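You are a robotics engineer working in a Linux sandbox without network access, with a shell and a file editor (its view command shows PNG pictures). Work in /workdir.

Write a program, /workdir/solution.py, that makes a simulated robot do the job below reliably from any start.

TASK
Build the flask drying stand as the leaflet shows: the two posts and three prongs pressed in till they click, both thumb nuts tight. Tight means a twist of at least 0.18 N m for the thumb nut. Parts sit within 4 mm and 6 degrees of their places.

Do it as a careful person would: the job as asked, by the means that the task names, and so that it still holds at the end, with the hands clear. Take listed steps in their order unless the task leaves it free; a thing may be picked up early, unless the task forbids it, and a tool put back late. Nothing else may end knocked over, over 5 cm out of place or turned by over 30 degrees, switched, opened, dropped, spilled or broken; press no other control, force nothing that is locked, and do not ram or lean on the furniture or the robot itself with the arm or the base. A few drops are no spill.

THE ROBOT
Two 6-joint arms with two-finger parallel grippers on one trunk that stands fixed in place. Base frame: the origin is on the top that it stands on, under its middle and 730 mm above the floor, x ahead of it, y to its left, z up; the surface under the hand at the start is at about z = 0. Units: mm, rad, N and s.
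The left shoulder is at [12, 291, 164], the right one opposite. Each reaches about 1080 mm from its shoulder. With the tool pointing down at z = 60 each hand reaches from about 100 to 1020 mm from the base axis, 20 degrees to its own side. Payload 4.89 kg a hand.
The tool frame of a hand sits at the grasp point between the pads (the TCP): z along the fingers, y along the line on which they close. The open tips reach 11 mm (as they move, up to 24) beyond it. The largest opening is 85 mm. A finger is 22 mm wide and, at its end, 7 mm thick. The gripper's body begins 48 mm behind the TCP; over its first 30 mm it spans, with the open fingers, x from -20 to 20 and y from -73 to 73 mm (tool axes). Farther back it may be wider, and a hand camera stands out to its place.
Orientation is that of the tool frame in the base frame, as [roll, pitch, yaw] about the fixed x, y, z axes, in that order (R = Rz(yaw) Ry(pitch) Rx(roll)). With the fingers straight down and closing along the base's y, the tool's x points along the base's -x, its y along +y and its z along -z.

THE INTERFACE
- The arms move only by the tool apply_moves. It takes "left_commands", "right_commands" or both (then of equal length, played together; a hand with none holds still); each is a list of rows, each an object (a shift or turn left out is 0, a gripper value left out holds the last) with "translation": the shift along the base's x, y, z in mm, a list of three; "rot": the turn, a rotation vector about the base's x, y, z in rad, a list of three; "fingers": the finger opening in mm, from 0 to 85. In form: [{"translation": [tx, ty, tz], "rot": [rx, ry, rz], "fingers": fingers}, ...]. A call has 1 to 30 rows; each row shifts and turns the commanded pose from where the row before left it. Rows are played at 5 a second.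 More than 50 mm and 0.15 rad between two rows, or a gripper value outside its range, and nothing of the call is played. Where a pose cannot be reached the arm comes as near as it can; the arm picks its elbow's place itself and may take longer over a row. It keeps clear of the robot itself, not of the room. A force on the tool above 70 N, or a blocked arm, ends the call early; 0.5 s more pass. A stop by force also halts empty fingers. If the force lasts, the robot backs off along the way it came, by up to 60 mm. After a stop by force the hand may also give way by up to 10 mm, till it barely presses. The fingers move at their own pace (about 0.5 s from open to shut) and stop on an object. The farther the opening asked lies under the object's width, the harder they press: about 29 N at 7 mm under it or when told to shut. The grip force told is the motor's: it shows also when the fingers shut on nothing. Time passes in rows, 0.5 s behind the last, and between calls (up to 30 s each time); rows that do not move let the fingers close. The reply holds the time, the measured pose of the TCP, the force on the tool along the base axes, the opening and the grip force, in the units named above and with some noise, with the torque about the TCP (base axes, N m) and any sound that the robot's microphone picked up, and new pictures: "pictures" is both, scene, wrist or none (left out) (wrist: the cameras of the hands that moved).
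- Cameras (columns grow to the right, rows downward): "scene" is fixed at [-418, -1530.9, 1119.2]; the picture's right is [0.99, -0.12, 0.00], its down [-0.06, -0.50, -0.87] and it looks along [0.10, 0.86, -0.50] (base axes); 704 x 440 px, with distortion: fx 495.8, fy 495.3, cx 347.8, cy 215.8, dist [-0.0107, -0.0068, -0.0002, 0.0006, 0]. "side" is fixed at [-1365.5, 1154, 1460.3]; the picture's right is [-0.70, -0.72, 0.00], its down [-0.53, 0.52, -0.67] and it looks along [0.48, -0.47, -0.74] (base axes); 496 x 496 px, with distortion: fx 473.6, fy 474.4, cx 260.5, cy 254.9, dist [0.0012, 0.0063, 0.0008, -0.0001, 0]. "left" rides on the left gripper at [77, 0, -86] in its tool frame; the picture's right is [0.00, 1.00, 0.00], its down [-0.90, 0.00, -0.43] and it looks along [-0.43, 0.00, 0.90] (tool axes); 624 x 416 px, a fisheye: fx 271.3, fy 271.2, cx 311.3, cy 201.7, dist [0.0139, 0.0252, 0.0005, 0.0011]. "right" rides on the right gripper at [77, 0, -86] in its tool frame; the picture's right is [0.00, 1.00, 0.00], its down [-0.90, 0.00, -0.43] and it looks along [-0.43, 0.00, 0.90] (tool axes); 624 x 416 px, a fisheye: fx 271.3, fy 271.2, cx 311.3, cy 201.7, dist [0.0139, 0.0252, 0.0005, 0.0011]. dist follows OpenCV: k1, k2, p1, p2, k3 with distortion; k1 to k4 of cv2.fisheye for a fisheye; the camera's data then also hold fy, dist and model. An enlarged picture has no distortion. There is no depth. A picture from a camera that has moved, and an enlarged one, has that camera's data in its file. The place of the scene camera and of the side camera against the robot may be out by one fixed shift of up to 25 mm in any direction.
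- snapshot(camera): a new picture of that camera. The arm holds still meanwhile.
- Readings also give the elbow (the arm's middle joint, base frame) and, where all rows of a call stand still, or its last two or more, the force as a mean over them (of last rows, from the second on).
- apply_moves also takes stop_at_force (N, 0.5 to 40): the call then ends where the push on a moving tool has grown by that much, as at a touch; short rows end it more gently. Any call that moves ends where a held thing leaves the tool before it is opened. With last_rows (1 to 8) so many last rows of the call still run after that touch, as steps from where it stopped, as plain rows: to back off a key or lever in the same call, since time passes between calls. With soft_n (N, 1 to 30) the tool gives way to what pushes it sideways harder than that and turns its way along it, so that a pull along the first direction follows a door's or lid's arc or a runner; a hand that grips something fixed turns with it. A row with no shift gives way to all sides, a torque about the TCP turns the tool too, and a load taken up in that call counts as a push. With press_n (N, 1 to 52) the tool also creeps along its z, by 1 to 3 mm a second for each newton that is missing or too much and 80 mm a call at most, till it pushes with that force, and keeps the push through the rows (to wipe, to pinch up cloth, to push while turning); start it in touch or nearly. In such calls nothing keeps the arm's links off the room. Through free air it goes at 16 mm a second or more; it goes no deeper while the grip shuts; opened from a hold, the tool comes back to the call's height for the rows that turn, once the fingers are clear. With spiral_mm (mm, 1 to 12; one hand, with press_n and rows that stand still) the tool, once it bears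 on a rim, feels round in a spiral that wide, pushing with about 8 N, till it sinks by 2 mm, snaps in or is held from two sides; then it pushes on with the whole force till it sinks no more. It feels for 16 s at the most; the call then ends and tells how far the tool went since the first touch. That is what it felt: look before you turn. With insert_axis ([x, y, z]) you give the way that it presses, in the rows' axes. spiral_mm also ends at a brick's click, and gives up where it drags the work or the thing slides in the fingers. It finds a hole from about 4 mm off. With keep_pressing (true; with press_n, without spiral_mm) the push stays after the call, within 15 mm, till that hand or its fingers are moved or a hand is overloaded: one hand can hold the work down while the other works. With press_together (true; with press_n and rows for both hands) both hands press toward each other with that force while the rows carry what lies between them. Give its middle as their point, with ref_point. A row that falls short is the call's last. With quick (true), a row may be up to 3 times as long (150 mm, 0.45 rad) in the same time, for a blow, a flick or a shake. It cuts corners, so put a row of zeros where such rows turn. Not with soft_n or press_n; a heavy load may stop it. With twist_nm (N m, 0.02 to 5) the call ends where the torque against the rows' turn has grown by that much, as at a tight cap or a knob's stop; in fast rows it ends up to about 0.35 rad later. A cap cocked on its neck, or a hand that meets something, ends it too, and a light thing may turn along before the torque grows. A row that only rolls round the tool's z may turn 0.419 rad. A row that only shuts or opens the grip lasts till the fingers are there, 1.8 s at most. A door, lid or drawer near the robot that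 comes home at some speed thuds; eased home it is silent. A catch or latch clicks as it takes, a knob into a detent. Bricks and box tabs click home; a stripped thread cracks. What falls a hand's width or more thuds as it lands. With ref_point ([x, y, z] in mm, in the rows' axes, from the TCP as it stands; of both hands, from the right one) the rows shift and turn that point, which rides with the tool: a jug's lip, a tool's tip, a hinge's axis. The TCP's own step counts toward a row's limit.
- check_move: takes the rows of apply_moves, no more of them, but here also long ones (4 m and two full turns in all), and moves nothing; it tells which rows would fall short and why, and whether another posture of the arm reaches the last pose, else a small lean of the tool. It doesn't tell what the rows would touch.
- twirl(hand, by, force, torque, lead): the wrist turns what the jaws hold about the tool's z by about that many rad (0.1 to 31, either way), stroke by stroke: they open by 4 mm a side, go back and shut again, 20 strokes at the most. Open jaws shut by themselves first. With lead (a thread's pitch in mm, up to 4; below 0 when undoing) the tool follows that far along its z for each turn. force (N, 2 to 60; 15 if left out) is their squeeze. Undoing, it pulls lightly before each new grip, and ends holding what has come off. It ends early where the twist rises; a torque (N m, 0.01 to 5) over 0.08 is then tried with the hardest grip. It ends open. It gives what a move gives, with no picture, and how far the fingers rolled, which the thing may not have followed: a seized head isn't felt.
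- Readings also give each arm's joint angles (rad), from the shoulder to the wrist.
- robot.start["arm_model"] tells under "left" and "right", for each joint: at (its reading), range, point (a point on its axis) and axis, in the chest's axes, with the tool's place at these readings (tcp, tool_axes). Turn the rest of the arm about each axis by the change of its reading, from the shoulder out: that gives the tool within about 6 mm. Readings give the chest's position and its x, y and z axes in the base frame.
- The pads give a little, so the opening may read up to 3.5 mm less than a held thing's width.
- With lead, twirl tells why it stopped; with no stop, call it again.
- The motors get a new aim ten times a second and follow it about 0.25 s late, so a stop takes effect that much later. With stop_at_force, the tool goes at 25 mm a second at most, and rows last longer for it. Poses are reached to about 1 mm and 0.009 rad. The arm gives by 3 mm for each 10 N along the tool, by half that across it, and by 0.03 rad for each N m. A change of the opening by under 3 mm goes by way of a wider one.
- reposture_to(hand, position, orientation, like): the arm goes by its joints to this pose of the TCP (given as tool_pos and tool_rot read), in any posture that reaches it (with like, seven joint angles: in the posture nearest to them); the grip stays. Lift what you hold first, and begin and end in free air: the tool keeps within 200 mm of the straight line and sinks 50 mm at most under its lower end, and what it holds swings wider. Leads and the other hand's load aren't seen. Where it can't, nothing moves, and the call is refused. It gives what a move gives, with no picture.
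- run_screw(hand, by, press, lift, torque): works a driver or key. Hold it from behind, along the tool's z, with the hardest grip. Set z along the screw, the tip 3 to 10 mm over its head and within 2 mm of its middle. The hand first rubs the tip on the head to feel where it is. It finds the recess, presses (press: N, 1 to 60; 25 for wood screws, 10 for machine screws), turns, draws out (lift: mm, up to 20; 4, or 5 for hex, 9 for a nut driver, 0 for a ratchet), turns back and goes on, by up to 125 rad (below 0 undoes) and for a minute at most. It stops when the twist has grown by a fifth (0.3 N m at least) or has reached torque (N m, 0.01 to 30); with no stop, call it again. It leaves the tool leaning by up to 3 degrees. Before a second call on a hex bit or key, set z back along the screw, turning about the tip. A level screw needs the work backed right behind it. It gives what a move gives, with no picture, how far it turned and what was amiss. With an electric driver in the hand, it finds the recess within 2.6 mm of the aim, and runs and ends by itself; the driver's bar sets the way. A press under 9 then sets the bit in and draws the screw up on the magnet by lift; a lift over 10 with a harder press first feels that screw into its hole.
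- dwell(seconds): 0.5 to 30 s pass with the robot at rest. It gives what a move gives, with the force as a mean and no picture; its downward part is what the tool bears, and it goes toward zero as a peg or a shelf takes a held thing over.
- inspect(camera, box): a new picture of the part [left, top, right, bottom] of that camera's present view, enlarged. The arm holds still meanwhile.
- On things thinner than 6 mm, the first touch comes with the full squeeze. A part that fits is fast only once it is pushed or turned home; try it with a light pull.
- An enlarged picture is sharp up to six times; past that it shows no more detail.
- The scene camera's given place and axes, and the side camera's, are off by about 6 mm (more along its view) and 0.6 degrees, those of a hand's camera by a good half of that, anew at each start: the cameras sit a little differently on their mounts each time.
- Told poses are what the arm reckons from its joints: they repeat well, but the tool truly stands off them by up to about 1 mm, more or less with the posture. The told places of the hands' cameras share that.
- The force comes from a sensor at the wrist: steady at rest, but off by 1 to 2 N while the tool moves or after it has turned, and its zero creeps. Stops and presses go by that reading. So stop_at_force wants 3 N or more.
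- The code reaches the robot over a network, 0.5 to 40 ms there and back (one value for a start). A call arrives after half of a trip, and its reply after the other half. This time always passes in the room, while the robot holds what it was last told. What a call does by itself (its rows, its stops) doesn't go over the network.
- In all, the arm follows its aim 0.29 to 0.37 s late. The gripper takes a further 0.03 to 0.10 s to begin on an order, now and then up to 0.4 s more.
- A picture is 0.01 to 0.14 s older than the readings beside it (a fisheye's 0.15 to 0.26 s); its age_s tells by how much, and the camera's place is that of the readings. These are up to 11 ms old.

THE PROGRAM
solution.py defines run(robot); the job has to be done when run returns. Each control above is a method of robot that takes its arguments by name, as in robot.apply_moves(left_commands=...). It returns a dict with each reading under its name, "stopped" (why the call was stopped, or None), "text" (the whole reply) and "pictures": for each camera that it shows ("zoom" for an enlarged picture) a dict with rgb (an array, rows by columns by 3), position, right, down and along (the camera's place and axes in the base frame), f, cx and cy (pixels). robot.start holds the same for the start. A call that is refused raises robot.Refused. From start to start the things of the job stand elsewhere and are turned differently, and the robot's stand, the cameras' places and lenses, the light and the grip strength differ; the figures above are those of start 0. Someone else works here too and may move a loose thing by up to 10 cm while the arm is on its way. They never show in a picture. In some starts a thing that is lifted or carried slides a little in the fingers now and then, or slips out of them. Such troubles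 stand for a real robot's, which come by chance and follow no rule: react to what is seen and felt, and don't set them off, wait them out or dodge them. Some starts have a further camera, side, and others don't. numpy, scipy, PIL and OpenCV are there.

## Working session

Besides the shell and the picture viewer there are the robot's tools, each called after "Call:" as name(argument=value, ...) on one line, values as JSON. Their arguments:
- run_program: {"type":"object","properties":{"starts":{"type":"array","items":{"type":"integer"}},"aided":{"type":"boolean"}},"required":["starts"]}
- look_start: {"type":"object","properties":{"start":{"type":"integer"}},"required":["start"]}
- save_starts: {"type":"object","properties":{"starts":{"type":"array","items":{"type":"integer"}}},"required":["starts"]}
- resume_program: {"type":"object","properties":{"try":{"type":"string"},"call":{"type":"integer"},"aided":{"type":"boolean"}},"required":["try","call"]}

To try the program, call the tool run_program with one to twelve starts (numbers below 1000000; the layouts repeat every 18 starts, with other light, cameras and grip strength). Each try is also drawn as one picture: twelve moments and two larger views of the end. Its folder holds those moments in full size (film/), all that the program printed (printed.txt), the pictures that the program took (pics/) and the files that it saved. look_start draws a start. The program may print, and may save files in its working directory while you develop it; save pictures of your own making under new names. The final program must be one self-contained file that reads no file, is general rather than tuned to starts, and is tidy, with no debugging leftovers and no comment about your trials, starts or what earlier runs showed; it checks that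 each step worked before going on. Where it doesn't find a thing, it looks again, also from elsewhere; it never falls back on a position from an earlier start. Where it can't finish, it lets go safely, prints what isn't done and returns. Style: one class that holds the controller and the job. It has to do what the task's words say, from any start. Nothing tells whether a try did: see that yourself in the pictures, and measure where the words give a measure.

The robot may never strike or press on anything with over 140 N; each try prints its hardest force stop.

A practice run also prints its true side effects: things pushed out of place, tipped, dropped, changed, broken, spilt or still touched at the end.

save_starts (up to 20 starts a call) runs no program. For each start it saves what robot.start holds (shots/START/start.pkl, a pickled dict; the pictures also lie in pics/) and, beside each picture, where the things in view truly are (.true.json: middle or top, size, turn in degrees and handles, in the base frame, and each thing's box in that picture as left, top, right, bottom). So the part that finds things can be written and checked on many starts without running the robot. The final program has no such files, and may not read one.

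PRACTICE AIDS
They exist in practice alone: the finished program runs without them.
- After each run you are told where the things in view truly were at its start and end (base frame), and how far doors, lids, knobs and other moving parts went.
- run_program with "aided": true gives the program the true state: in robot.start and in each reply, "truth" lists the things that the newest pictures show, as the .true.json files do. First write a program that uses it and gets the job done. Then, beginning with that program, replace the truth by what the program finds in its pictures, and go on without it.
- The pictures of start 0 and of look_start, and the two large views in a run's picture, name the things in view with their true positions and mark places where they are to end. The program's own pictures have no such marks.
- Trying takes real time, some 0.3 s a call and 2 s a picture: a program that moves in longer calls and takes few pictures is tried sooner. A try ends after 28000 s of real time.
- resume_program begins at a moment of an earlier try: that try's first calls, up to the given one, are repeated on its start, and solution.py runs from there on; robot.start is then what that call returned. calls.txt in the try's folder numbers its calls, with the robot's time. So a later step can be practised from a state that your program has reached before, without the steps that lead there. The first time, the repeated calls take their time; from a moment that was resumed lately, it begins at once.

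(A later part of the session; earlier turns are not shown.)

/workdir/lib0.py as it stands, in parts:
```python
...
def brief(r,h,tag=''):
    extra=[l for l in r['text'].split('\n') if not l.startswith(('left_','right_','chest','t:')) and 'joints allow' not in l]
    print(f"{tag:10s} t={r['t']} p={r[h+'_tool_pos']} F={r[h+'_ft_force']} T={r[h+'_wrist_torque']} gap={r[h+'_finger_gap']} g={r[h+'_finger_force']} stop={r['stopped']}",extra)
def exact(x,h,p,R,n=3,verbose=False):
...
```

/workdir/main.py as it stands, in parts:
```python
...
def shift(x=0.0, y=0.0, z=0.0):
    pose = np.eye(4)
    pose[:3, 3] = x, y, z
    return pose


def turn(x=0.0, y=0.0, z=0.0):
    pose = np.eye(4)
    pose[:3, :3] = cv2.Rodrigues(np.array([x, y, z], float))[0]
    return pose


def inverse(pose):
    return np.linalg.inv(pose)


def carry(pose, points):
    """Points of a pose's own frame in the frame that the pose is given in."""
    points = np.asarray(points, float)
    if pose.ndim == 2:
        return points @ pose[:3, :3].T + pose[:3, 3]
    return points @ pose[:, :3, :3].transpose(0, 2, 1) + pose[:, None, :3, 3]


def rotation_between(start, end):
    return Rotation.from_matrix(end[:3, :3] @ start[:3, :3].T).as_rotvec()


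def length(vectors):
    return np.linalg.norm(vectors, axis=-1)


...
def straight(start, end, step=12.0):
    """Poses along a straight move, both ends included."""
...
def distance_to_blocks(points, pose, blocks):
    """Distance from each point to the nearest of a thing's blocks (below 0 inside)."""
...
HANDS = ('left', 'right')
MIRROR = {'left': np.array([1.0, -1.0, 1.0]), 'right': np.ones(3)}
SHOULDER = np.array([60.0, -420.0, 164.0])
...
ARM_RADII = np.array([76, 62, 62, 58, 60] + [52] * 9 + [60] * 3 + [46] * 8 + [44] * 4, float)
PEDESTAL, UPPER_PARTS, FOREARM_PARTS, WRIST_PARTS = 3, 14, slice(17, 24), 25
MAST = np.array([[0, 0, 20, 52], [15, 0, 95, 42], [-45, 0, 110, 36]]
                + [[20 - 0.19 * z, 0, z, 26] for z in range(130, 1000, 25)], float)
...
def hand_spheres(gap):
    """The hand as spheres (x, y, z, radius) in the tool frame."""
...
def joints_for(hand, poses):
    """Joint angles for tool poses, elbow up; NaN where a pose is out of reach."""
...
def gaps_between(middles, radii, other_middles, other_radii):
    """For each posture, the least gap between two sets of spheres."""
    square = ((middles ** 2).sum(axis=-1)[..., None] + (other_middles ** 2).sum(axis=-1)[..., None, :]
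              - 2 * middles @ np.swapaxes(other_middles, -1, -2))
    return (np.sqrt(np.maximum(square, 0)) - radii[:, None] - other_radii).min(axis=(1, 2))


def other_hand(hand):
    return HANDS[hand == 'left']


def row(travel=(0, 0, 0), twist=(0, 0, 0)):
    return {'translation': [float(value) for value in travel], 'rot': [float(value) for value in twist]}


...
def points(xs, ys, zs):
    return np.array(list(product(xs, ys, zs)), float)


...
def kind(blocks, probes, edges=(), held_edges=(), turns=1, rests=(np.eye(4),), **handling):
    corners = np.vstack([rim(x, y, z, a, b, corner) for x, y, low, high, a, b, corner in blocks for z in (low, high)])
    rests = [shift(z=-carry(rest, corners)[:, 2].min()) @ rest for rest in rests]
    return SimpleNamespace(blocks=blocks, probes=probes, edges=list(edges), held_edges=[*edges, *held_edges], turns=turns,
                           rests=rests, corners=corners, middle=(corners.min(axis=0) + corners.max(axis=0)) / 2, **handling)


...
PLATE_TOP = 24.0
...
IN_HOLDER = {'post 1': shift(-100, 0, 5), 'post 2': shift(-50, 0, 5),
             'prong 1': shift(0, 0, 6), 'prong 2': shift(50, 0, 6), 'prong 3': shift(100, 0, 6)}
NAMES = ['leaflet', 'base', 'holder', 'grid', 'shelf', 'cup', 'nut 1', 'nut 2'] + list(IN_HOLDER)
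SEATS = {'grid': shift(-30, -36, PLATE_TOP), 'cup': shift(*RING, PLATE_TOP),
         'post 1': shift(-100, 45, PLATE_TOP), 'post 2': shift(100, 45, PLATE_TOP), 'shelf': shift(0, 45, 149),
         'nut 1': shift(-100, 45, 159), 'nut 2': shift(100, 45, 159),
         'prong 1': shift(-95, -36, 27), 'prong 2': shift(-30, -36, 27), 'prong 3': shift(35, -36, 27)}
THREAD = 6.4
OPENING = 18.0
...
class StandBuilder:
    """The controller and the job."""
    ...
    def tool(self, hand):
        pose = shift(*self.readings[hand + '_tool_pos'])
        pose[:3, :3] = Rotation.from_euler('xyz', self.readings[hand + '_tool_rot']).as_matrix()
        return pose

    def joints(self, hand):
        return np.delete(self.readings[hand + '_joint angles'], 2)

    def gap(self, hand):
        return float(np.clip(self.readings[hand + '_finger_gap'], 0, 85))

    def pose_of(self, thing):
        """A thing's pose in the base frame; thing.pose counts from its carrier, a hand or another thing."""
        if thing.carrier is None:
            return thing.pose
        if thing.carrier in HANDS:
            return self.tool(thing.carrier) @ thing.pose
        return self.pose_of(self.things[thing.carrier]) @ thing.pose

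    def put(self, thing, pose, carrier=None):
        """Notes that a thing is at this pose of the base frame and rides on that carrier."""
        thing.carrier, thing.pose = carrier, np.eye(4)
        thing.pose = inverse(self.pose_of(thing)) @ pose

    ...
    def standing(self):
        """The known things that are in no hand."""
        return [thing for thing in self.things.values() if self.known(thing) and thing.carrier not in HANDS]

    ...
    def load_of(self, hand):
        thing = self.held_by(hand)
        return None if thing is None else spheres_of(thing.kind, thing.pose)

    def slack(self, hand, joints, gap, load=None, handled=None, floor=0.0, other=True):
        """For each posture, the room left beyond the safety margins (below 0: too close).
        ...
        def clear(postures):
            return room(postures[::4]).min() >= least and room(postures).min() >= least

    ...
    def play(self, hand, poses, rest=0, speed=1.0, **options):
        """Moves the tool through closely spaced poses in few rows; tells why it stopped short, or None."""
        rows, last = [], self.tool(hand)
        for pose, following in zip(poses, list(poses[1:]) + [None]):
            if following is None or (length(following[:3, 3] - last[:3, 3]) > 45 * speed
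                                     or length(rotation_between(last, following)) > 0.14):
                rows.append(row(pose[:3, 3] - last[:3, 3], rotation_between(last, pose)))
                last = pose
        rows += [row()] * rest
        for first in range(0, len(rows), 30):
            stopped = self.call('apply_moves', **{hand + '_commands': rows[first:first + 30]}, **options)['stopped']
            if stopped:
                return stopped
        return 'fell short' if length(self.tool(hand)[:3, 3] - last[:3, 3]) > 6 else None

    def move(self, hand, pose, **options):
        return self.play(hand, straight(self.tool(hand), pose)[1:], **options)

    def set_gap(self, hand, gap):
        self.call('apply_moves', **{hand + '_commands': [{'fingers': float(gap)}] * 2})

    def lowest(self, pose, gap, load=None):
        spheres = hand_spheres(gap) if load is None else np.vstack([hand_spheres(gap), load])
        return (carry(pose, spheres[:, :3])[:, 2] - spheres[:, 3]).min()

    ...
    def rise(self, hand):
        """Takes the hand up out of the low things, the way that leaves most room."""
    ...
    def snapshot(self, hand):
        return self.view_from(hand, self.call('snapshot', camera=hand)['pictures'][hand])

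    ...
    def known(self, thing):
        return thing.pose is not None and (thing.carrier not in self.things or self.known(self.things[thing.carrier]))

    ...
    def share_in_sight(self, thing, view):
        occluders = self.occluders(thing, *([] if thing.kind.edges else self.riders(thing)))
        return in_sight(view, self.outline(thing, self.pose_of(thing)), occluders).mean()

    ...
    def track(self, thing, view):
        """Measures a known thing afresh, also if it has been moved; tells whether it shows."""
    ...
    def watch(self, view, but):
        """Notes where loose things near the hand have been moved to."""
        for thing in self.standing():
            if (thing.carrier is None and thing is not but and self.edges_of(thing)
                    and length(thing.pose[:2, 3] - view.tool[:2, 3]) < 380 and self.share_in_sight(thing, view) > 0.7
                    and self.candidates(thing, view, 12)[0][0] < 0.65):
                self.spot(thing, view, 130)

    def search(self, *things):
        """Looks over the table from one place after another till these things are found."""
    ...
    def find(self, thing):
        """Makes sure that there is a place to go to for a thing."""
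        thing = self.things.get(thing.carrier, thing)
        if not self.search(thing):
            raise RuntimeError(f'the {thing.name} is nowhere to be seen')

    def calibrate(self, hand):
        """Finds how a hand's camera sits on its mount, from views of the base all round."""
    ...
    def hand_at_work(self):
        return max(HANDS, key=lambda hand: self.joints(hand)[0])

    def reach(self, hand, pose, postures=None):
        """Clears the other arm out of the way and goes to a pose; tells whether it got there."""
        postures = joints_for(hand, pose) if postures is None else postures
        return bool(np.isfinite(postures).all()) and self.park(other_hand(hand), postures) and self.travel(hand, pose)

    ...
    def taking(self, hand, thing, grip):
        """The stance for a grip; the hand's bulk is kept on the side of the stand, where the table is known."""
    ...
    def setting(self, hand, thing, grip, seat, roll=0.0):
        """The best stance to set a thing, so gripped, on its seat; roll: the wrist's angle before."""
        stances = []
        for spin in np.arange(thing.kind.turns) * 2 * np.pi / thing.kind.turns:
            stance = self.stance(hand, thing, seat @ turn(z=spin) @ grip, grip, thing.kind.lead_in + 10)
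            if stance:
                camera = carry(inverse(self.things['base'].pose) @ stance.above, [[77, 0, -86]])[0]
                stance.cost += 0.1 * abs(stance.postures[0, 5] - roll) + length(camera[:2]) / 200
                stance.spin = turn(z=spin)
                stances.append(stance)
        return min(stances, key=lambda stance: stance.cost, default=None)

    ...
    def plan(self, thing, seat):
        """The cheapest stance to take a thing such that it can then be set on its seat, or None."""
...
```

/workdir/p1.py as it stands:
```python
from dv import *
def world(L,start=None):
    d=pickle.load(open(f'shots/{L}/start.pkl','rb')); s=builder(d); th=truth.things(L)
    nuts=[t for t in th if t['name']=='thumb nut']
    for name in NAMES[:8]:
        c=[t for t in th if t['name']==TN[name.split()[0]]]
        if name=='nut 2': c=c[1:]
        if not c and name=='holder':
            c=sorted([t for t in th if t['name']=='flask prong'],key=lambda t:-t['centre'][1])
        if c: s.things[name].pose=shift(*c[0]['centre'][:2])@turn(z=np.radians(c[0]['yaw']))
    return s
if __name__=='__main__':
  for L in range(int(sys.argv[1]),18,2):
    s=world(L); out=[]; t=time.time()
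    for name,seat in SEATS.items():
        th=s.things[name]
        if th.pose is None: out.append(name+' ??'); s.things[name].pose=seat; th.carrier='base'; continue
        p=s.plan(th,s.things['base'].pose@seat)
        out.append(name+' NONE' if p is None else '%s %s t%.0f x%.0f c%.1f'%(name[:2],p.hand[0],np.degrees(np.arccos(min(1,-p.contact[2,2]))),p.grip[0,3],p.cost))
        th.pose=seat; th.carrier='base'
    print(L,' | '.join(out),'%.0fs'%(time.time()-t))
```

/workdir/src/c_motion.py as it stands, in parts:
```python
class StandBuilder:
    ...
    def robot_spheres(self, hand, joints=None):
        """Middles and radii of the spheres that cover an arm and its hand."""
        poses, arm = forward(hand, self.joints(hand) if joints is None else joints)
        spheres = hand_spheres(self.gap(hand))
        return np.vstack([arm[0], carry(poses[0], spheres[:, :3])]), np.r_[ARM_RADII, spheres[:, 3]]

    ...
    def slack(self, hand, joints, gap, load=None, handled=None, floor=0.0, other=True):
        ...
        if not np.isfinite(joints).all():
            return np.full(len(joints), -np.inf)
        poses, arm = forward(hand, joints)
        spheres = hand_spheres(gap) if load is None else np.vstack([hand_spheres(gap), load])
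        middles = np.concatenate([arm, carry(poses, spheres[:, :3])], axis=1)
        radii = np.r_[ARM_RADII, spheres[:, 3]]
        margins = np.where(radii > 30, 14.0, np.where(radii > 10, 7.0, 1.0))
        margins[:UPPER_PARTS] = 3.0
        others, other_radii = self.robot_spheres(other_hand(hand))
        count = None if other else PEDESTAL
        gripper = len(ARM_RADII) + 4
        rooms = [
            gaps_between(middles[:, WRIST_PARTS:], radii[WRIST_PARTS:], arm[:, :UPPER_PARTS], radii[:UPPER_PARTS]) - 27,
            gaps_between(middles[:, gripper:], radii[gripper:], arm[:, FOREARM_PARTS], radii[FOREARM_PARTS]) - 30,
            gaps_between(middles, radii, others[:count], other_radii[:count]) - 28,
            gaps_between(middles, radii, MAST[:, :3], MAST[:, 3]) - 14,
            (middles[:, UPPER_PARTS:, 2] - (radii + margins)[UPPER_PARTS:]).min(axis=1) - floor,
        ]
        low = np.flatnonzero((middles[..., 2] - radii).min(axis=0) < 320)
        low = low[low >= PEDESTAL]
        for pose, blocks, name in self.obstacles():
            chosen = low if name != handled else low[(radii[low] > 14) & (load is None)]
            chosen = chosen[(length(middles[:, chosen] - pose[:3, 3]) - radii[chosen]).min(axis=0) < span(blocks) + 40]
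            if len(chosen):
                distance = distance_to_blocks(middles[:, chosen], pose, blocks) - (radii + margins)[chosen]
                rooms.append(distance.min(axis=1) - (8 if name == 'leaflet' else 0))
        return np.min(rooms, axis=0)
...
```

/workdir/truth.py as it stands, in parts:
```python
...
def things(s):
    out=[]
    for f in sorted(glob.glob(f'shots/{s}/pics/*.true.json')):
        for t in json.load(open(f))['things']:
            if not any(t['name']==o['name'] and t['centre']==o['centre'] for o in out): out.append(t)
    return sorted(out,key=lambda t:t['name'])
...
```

```bash
cd /workdir && python3 - <<'EOF'
p='src/c_motion.py'; s=open(p).read()
a=s.index("        others, other_radii = self.robot_spheres(other_hand(hand))\n        count")
b=s.index("            (middles[:, UPPER_PARTS:, 2]")
s=s[:a]+'''        others, other_radii = self.robot_spheres(other_hand(hand))
        count = None if other else PEDESTAL
        gripper = len(ARM_RADII) + 4
        apart = np.where(np.arange(len(radii)) < len(ARM_RADII) + len(hand_spheres(gap)), 28.0, 2.0)
        wide = radii + apart
        rooms = [
            gaps_between(middles[:, WRIST_PARTS:], wide[WRIST_PARTS:], arm[:, :UPPER_PARTS], radii[:UPPER_PARTS]) + 1,
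            gaps_between(middles[:, gripper:], wide[gripper:], arm[:, FOREARM_PARTS], radii[FOREARM_PARTS]) - 2,
            gaps_between(middles, wide, others[:count], other_radii[:count]),
            gaps_between(middles, radii + apart.clip(6, 14), MAST[:, :3], MAST[:, 3]),
'''+s[b:]
open(p,'w').write(s)
EOF
(python3 p1.py 0 > p1_0.txt &  python3 p1.py 1 > p1_1.txt; wait); cat p1_0.txt p1_1.txt | sort -n | sed 's/ x-\?0 / /g; s/ t0//g'
```

```text
0 gr r c0.6 | cu l c0.2 | po l c0.3 | po l c0.4 | sh l c0.8 | nu l c0.3 | nu r c0.6 | pr l c0.5 | pr r c0.7 | pr r c0.7 4s
1 gr r c0.6 | cu r c0.9 | po l c0.3 | po l c0.4 | sh l c0.8 | nu l c0.5 | nu l c0.2 | pr l c0.4 | pr l c0.7 | pr r c0.8 5s
2 gr r c0.7 | cu l c0.2 | po l c0.3 | po l c0.3 | sh r c0.8 | nu l t30 c4.7 | nu l c0.2 | pr l c0.6 | pr r c1.4 | pr l t15 c2.4 4s
3 gr r c0.7 | cu l c0.5 | po l c0.6 | po l c0.5 | sh l c0.5 | nu l c0.3 | nu l c0.2 | pr l c0.7 | pr r c0.7 | pr r c0.8 4s
4 grid NONE | cu l c0.5 | po l c0.3 | po l c0.6 | sh l c0.7 | nu r c1.3 | nu l c0.2 | pr l c0.3 | pr r c0.6 | pr r c0.6 3s
5 gr r c0.4 | cu r c0.5 | po r c0.3 | po r c0.3 | sh l x-60 c1.6 | nu r c0.2 | nu r c0.3 | pr r c0.4 | pr r c0.6 | pr r c0.5 4s
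6 gr r c0.7 | cu l c0.3 | po r c0.5 | po l c0.4 | sh l c0.7 | nu l c0.3 | nu l c0.2 | pr l c0.4 | pr l c0.5 | pr r c0.5 4s
7 gr r c0.5 | cu r c0.2 | po r c0.3 | po r c0.3 | sh l c1.0 | nu l c0.6 | nu r c0.2 | pr r c0.2 | pr r c0.3 | pr r c0.4 4s
8 gr r c0.8 | cu l c0.2 | po l c0.4 | po l c0.5 | sh l c0.7 | nu l c0.2 | nu l c0.4 | pr l c0.3 | pr r c0.6 | pr r c0.6 4s
9 gr r x30 c1.2 | cu l c0.2 | po l c0.4 | po l c0.4 | sh r c0.7 | nu l c0.5 | nu l t15 c2.5 | pr l c0.4 | pr l c0.6 | pr l c0.4 4s
10 gr r c0.6 | cu r c0.7 | po l c0.4 | po l c0.3 | sh l c0.6 | nu l t15 c2.4 | nu l c0.4 | pr l c0.4 | pr l c0.6 | pr l c0.5 3s
11 gr r c0.9 | cu r c0.6 | po r c0.6 | po r c1.0 | sh l c0.7 | nu l t15 c2.2 | nu l c0.2 | pr r c0.7 | pr r c0.7 | pr r c0.7 3s
12 gr r c0.6 | cu l c0.4 | po l c0.3 | po l c0.3 | sh r c0.7 | nu l c0.4 | nu l c0.4 | pr l c0.4 | pr l c0.5 | pr l c0.4 3s
13 gr r c0.6 | cu l c0.2 | po l c0.3 | po l c0.3 | sh l c0.5 | nu l c0.5 | nu l c0.2 | pr l c0.4 | pr l c0.6 | pr r c0.8 5s
14 gr r x60 c1.6 | cu l c0.3 | po l c0.4 | po l c0.3 | sh l c0.8 | nu l c0.4 | nu l c0.3 | pr l c0.4 | pr r c0.7 | pr r c0.8 4s
15 gr l t15 x-30 c3.8 | cu r c0.4 | po l c0.4 | po r c0.8 | sh l c1.0 | nu l c0.3 | nu l c0.6 | pr l c0.3 | pr l c0.3 | pr l c0.5 4s
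16 gr r c0.6 | cu l c0.2 | po l c0.5 | po r c0.7 | sh l c0.6 | nu l c0.2 | nu l c0.2 | pr r c0.8 | pr r c0.6 | pr r c0.5 4s
17 gr r c0.7 | cu l c0.8 | po l c0.4 | po l c0.6 | sh l c0.5 | nu l c0.2 | nu l c0.3 | pr l c0.3 | pr l c0.4 | pr r c0.6 4s
```

```bash
cd /workdir && python3 - <<'EOF'
p='src/c_motion.py'; s=open(p).read()
s=s.replace("len(hand_spheres(gap)), 28.0, 2.0)","len(hand_spheres(gap)), 28.0, -8.0 if handled else 8.0)")
open(p,'w').write(s)
p='src/f_plan.py'; s=open(p).read()
s=s.replace('''        stances = []
        for spin in''','''        stances = []
        if thing.name.startswith('nut') and seat[2, 3] > PLATE_TOP and grip[2, 2] > -0.985:
            return None
        for spin in''')
s+='''
    def free_places(self, thing):
        """Places on the table near the stand, within easy reach and clear of other things; the best first."""
        places = points(np.arange(180, 481, 30.0), np.arange(-330, 331, 30.0), [10])
        room = np.min([distance_to_blocks(places, self.pose_of(other), other.kind.blocks)
                       for other in self.standing() if other is not thing], axis=0)
        room = np.minimum(room, np.min([length(places[:, :2] - spot[:2]) - 190
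                                        for spot in (SHOULDER, SHOULDER * MIRROR['left'], np.zeros(2))], axis=0) + 60)
        room -= length(thing.kind.corners[:, :2]).max()
        order = np.argsort(-np.minimum(room, 70) + 0.02 * length(places[:, :2] - [330, 0]))
        return [shift(*places[index, :2]) for index in order[:24:4] if room[index] > 15]
'''
open(p,'w').write(s)
EOF
cat > src/g_job.py <<'EOF'

    # ------------------------------------------------------------ handling

    def must(self, stopped):
        if stopped:
            raise RuntimeError(f'a move ended early: {stopped}')

    def holds(self, hand, thing):
        return -4.5 < self.gap(hand) - thing.kind.width < 2.5

    def lower(self, hand, depth, force, pace=2.0):
        """Goes straight down till the tool has gone that deep or meets that force; tells whether it met it."""
        count = int(np.clip(np.ceil(depth / pace), 1, 30))
        rows = [row((0, 0, -depth / count))] * count
        return bool(self.call('apply_moves', **{hand + '_commands': rows}, stop_at_force=force)['stopped'])

    def press(self, hand, force, **options):
        if self.tool(hand)[2, 2] > -0.998:
            options['insert_axis'] = [0, 0, -1]
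        return self.call('apply_moves', **{hand + '_commands': [row()] * 5}, press_n=force, **options)

    def align(self, hand, pose, point=(0, 0, 0)):
        """Goes to a pose such that this point of the tool frame is as close to its place as the arm's steps allow."""
        self.must(self.move(hand, pose, rest=2, speed=0.6))
        for _ in range(3):
            twist = np.round(rotation_between(self.tool(hand), pose) / (1.15 * TURN_STEP)) * TURN_STEP
            turned = shift(*self.tool(hand)[:3, 3]) @ turn(*twist) @ shift(*-self.tool(hand)[:3, 3]) @ self.tool(hand)
            travel = np.round((carry(pose, point) - carry(turned, point)) / (1.1 * SHIFT_STEP)) * SHIFT_STEP
            if not (travel[:2].any() or abs(travel[2]) > 1.5 or twist.any()):
                break
            self.must(self.call('apply_moves', **{hand + '_commands': [row(travel, twist), row(), row()]})['stopped'])

    def pick(self, thing, seat):
        """Takes a thing such that it can go onto this seat; tells whether there was a way."""
        for _ in range(4):
            self.find(thing)
            stance = self.plan(thing, seat)
            if stance is None:
                return False
            hand, planned = stance.hand, self.pose_of(thing)
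            if not self.reach(hand, stance.top, stance.postures):
                raise RuntimeError(f'no clear way to the {thing.name}')
            self.set_gap(hand, thing.kind.width + OPENING)
            for pose in (None, stance.above):
                if pose is not None:
                    self.must(self.move(hand, self.pose_of(thing) @ inverse(planned) @ pose, rest=2, speed=0.6))
                if not self.is_there(hand, thing, stance.grip, planned):
                    break
            else:
                self.grasp(hand, thing, self.pose_of(thing) @ stance.grip, stance.above[2, 3] - stance.contact[2, 3])
                return True
        raise RuntimeError(f'the {thing.name} is not where it was seen')

    def is_there(self, hand, thing, grip, planned):
        """Looks whether a thing still lies as planned, with room for the hand round it."""
        view = self.snapshot(hand)
        loose = self.things.get(thing.carrier, thing)
        if not self.track(thing, view):
            loose.pose = None
            return False
        self.watch(view, loose)
        pose = self.pose_of(thing)
        if thing.kind.turns > 4 and abs(pose[2, 2]) > 0.9:
            self.put(thing, shift(*(pose - planned)[:3, 3]) @ planned, thing.carrier)
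        off = length(carry(self.pose_of(thing), thing.kind.corners) - carry(planned, thing.kind.corners)).max()
        return off < 15 and self.taking(hand, thing, grip) is not None

    def grasp(self, hand, thing, contact, hover):
        self.align(hand, shift(z=hover) @ contact)
        if self.lower(hand, self.tool(hand)[2, 3] - contact[2, 3], 7, pace=4):
            self.move(hand, shift(z=hover) @ self.tool(hand))
            raise RuntimeError(f'the fingers met something on the way down to the {thing.name}')
        self.set_gap(hand, 0)
        if not self.holds(hand, thing):
            self.set_gap(hand, thing.kind.width + OPENING)
            self.move(hand, shift(z=hover) @ self.tool(hand))
            raise RuntimeError(f'the fingers did not close on the {thing.name}')
        self.put(thing, self.pose_of(thing), hand)
        thing.pose[1, 3] -= carry(thing.pose, thing.kind.spots[0])[1]
        self.must(self.move(hand, shift(z=hover) @ self.tool(hand), speed=0.4))
        self.must(self.rise(hand))

    def measure_in_hand(self, hand, thing, view):
        """Measures how a thing sits between the pads."""
        if not self.holds(hand, thing):
            raise RuntimeError(f'the {thing.name} has left the fingers')
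        fit = self.fit(thing, [view], self.pose_of(thing), HELD, frame=self.tool(hand))
        if fit.quality > 0.55:
            self.put(thing, fit.pose, hand)

    def measure_base(self, hand, view):
        """Measures the base afresh, from beside the present pose if the held thing hides too much of it."""
        base, here = self.things['base'], self.tool(hand)
        for aside in (None, shift(y=85), shift(y=-85), shift(x=-90), shift(x=90)):
            if aside is not None:
                pose = here @ aside
                if self.slack(hand, joints_for(hand, straight(here, pose)), self.gap(hand), self.load_of(hand)).min() < 0:
                    continue
                self.must(self.move(hand, pose, rest=2))
                view = self.snapshot(hand)
            found = self.share_in_sight(base, view) > 0.3 and self.track(base, view)
            if aside is not None:
                self.must(self.move(hand, here))
            if found:
                return
        base.pose = None
        raise RuntimeError('the base is not where it was seen')

    def set_down(self, hand, thing, seat, carrier=None):
        """Carries the held thing to a seat, given in the frame of the carrier if any, and puts it in."""
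        def seat_pose():
            return seat if carrier is None else self.things[carrier].pose @ seat

        self.find(self.things['base'])
        planned = seat_pose()
        stance = self.setting(hand, thing, inverse(thing.pose), planned, self.joints(hand)[5])
        if stance is None:
            return False
        if not self.reach(hand, stance.top, stance.postures):
            raise RuntimeError(f'the {thing.name} did not get to its place')
        view = self.snapshot(hand)
        self.measure_in_hand(hand, thing, view)
        if carrier:
            self.measure_base(hand, view)
        if length(seat_pose()[:3, 3] - planned[:3, 3]) > 25:
            raise RuntimeError('the base has been moved')
        for look in (True, False):
            above = shift(z=thing.kind.lead_in + (10 if look else 5)) @ seat_pose() @ stance.spin
            self.align(hand, above @ inverse(thing.pose), thing.pose[:3, 3])
            if look:
                view = self.snapshot(hand)
                self.measure_in_hand(hand, thing, view)
                if carrier and self.share_in_sight(self.things[carrier], view) > 0.3:
                    self.track(self.things[carrier], view)
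        self.insert(hand, thing, seat_pose()[2, 3], carrier is not None)
        self.put(thing, seat_pose() @ stance.spin, carrier)
        return True

    def insert(self, hand, thing, level, fitted):
        """Lowers the held thing till its origin is at that level, feeling for the way in if it catches."""
        def missing():
            return self.pose_of(thing)[2, 3] - level

        level += THREAD * (fitted and thing.name.startswith('nut'))
        self.sounds.clear()
        self.lower(hand, missing() + 3, 4.5)
        if not fitted:
            return
        self.press(hand, thing.kind.push)
        if missing() > 2.5 and not self.clicked():
            self.press(hand, max(8, thing.kind.push), spiral_mm=4)
            self.lower(hand, missing() + 3, 4.5)
            self.press(hand, thing.kind.push)
        must_click = thing.name in IN_HOLDER
        if not self.holds(hand, thing) or (not self.clicked() if must_click else abs(missing()) > 2.5):
            self.move(hand, shift(z=thing.kind.lead_in + 12 - missing()) @ self.tool(hand), speed=0.3)
            raise RuntimeError(f'the {thing.name} did not go home')

    def clicked(self):
        """Whether the last sound of a catch was that of it taking."""
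        heard = ' '.join(self.sounds)
        return heard.rfind('snap') > heard.rfind('pop')

    def let_go(self, hand, thing):
        self.set_gap(hand, thing.kind.width + OPENING)
        top = carry(self.pose_of(thing), thing.kind.corners)[:, 2].max()
        self.must(self.move(hand, shift(z=max(20, top + 10 - self.lowest(self.tool(hand), self.gap(hand)))) @ self.tool(hand),
                            speed=0.4))
        self.must(self.rise(hand))

    # ------------------------------------------------------------ the job

    def tighten(self, hand, nut):
        """Runs a nut down its stud and twists it tight while bearing on it."""
        for _ in range(8):
            reply = self.call('twirl', hand=hand, by=31.0, force=15, torque=0.08, lead=1.0)
            if reply['stopped']:
                break
        self.set_gap(hand, 0)
        self.press(hand, 6)
        for _ in range(30):
            reply = self.call('apply_moves', **{hand + '_commands': [row(twist=(0, 0, -0.06))] + [row()] * 3}, press_n=6)
            if reply[hand + '_wrist_torque'][2] > 0.3:
                break

    def mount(self, thing):
        """Puts one part into the stand, trying again after setbacks; tells whether it is in."""
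        for _ in range(ATTEMPTS):
            try:
                if thing.carrier not in HANDS:
                    self.find(self.things['base'])
                    if not self.pick(thing, self.things['base'].pose @ SEATS[thing.name]):
                        self.shift_aside(thing)
                        continue
                hand = thing.carrier
                if not self.set_down(hand, thing, SEATS[thing.name], 'base'):
                    self.shift_aside(thing)
                    continue
                if thing.name.startswith('nut'):
                    self.tighten(hand, thing)
                self.let_go(hand, thing)
                self.snapshot(hand)
                return True
            except (RuntimeError, self.robot.Refused) as setback:
                print(f'{thing.name}: {setback}')
                if thing.carrier in HANDS and not self.holds(thing.carrier, thing):
                    thing.carrier = thing.pose = None
        return False

    def shift_aside(self, thing):
        """Puts a thing down on a free place of the table, where it can be gripped better."""
        for place in self.free_places(thing):
            if thing.carrier in HANDS or self.pick(thing, place):
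                hand = thing.carrier
                if self.set_down(hand, thing, place):
                    self.let_go(hand, thing)
                    return
        raise RuntimeError(f'found no way to handle the {thing.name}')

    def look_round(self):
        """Finds the things on the table and calibrates both hand cameras."""
        for hand in HANDS:
            self.move(hand, shift(z=430 - self.tool(hand)[2, 3]) @ self.tool(hand))
        self.search(*[self.things[name] for name in NAMES[:3]])
        for hand in sorted(HANDS, key=lambda hand: hand != self.hand_at_work()):
            self.calibrate(hand)
        self.search(*self.things.values())

    def build(self):
        self.look_round()
        for name in SEATS:
            if not self.mount(self.things[name]):
                print('Not done:', ', '.join(name for name in SEATS if self.things[name].carrier != 'base'))
                break


def run(robot):
    StandBuilder(robot).build()
EOF
sed -i 's/^THREAD = 6.4/THREAD = 6.4\nATTEMPTS = 4\nSHIFT_STEP, TURN_STEP = 1.05, 0.0087/' src/b_parts.py
sed -i 's/^RESTING = .*/&\nHELD = [3, 0.3, 3, 0.004, 0.04, 0.004]/' src/b_vision.py
cat > tail.py <<'EOF'


# ======== development tracing
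import pickle, time, copy, traceback
_TN={'leaflet':'drying stand leaflet','base':'drying stand base','holder':'peg holder','grid':'draining grid','shelf':'slotted shelf','cup':'brush cup','nut':'thumb nut','post':'square post','prong':'flask prong'}
np.set_printoptions(suppress=True,precision=2,linewidth=250)
class Traced(StandBuilder):
    def __init__(s,robot):
        s.log=open('log.txt','w'); s.n=0; s.depth=0; s.states={}; s.truth=[]
        super().__init__(robot)
    def say(s,*a): print(' '*s.depth+' '.join(str(x) for x in a),file=s.log,flush=True)
    def call(s,control,**k):
        if control in('snapshot','inspect'):
            s.states[s.n+1]=dict(readings={a:b for a,b in s.readings.items() if a not in('pictures','arm_model','text')},things={n:(None if t.pose is None else t.pose.copy(),t.carrier) for n,t in s.things.items()},mount=copy.deepcopy(s.mount_error),colour=dict(s.table_colour),control=control,args=k)
        try: r=super().call(control,**k)
        except Exception as e:
            s.say('#REFUSED',control,e); raise
        s.n+=1
        h=k.get('hand') or k.get('camera') or ('left' if 'left_commands' in k else 'right')
        if control in('snapshot','inspect'):
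            s.states[s.n]['truth']=r.get('truth')
            s.say('#%d'%s.n,control,h,k.get('box',''))
            if control=='snapshot' and r.get('truth'): s.truth=r['truth']
        else:
            o={a:b for a,b in k.items() if not a.endswith('commands') and a!='hand'}; rows=k.get(h+'_commands',[])
            s.say('#%d'%s.n,'t%.0f'%r['t'],control if control!='apply_moves' else 'mv%d'%len(rows),h[0],o or '',r[h+'_tool_pos'],'F',r[h+'_ft_force'],'Tz',r[h+'_wrist_torque'][2],'g',r[h+'_finger_gap'],('STOP '+r['stopped'][:110]) if r['stopped'] else '',('HEARD '+r['heard']) if r.get('heard') else '',*[l[:150] for l in r['text'].split('\n') if l.startswith(('fingers rolled','felt','spiral','sank')) or 'spiral_mm' in k and not l.startswith(('left_','right_','chest','t:','stopped','heard'))])
        return r
    def err(s,thing):
        if not s.known(thing): return 'unknown'
        P=s.pose_of(thing); c=carry(P,thing.kind.middle); out='at %s yaw %.1f tilt %.1f'%(c.round(1),np.degrees(np.arctan2(P[1,0],P[0,0])),np.degrees(np.arccos(np.clip(P[2,2],-1,1))))
        tr=[t for t in s.truth if t['name']==_TN[thing.name.split()[0]]]
        if tr:
            t=min(tr,key=lambda t:length(c-t['centre'])); out+=' | TRUE d %s yaw %s tilt %s'%((c-t['centre']).round(1),t['yaw'],t.get('tilt'))
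        return out
def _wrap(name):
    f=getattr(StandBuilder,name)
    def g(s,*a,**k):
        th=[x for x in a if hasattr(x,'kind')]; t0=time.process_time()
        quiet=name in('fit','plan','candidates')
        if not quiet: s.say('>',name,*[x.name for x in th],*[x for x in a if isinstance(x,(str,int))]); s.depth+=1
        try: r=f(s,*a,**k)
        except Exception as e:
            if not quiet: s.depth-=1
            s.say('< EXC',name,repr(e)[:200]); raise
        if not quiet: s.depth-=1
        if name=='fit': s.say('fit',th[0].name,'q %.2f seen %.2f'%(r.quality,r.seen),'moved',(r.pose-a[2])[:3,3],(1000*rotation_between(a[2],r.pose)).round(0),('mount %s'%r.mount) if 'mount' in k else '')
        elif name=='candidates':
            if len(a)<3 or a[2]!=12 or r[0][0]<0.75: s.say('cand',th[0].name,a[2:],[(round(x[0],2),*x[1][:2,3].round().tolist()) for x in r[:3]])
        elif name=='plan': s.say('plan',th[0].name,r and (r.hand,r.contact[:3,3].round(),'tilt %.0f'%np.degrees(np.arccos(min(1,-r.contact[2,2]))),'cost %.1f'%r.cost),'%.1fs'%(time.process_time()-t0))
        elif name in('track','spot','measure_in_hand'): s.say('<',name,r,s.err(th[0]),('inhand %s pitch %.1f'%(th[0].pose[:3,3],np.degrees(np.arctan2(th[0].pose[0,2],-th[0].pose[2,2])))) if th[0].carrier in HANDS else '')
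        elif r is False: s.say('<',name,r)
        return r
    setattr(Traced,name,g)
for _n in 'fit plan candidates track spot measure_in_hand search calibrate pick grasp set_down insert let_go tighten mount shift_aside park measure_base verify inspect_stand'.split():
    if hasattr(StandBuilder,_n): _wrap(_n)
def run(robot):
    s=Traced(robot)
    try: s.build()
    except Exception: s.say(traceback.format_exc()); print(traceback.format_exc()[-600:])
    finally: pickle.dump(s.states,open('states.pkl','wb'))
EOF
cat > mk.sh <<'EOF'
#!/bin/bash
cd /workdir; cat src/*.py > main.py; if [ "$1" = final ]; then cp main.py solution.py; else cat main.py tail.py > solution.py; fi; python3 -m py_compile solution.py && wc -l solution.py
EOF
chmod +x mk.sh; ./mk.sh; python3 -m pyflakes main.py 2>/dev/null | head
```

```text
1399 solution.py
```

Call:
run_program(starts=[0], aided=true)

```text
start 0: the program ran to its end; ended at 848 s after 607 calls; force stops 0; side effects: none; picture: runs/015_start0/film.png
truly, at the start (base frame, mm): drying stand base middle [350.0, 52.0, 26.0], turned -82.0 degrees; draining grid middle [181.0, 263.0, 5.0], turned -87.0 degrees; slotted shelf middle [514.0, 389.0, 5.0], turned -123.0 degrees; brush cup middle [263.0, -163.0, 35.0], turned -110.0 degrees; flask prong middle [400.0, -283.0, 70.0], turned -77.0 degrees; flask prong middle [412.0, -332.0, 70.0], turned -77.0 degrees; flask prong middle [423.0, -381.0, 70.0], turned -77.0 degrees; square post middle [378.0, -186.0, 78.0], turned -77.0 degrees; thumb nut middle [289.0, -237.0, 9.0], turned -122.0 degrees; square post middle [389.0, -235.0, 78.0], turned -77.0 degrees; thumb nut middle [561.0, -334.0, 9.0], turned 146.0 degrees; drying stand leaflet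 middle [625.0, -36.0, 133.0], turned -90.0 degrees; bud vase middle [680.0, -430.0, 75.0], turned -90.0 degrees; peg holder middle [400.0, -283.0, 9.0], turned -77.0 degrees
truly, at the end (base frame, mm): drying stand base middle [350.0, 52.0, 26.0], turned -82.0 degrees; draining grid middle [310.0, 77.0, 29.0], turned -82.0 degrees; slotted shelf middle [514.0, 389.0, 5.0], turned -123.0 degrees; brush cup middle [327.0, -50.0, 59.0], turned -101.0 degrees; flask prong middle [401.0, -283.0, 70.0], turned -77.0 degrees; flask prong middle [412.0, -332.0, 70.0], turned -77.0 degrees; flask prong middle [423.0, -381.0, 70.0], turned -77.0 degrees; square post middle [380.0, 157.0, 97.0], turned -81.0 degrees; thumb nut middle [289.0, -237.0, 9.0], turned -122.0 degrees; square post middle [390.0, -234.0, 78.0], turned -76.0 degrees; thumb nut middle [561.0, -334.0, 9.0], turned 146.0 degrees
post 2: a move ended early: stopped in row 4 (right hand): the held thing left the tool; the commanded pose is now the measured one
post 2: the post 2 is nowhere to be seen
post 2: the post 2 is nowhere to be seen
post 2: the post 2 is nowhere to be seen
Not done: post 2, shelf, nut 1, nut 2, prong 1, prong 2, prong 3
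```

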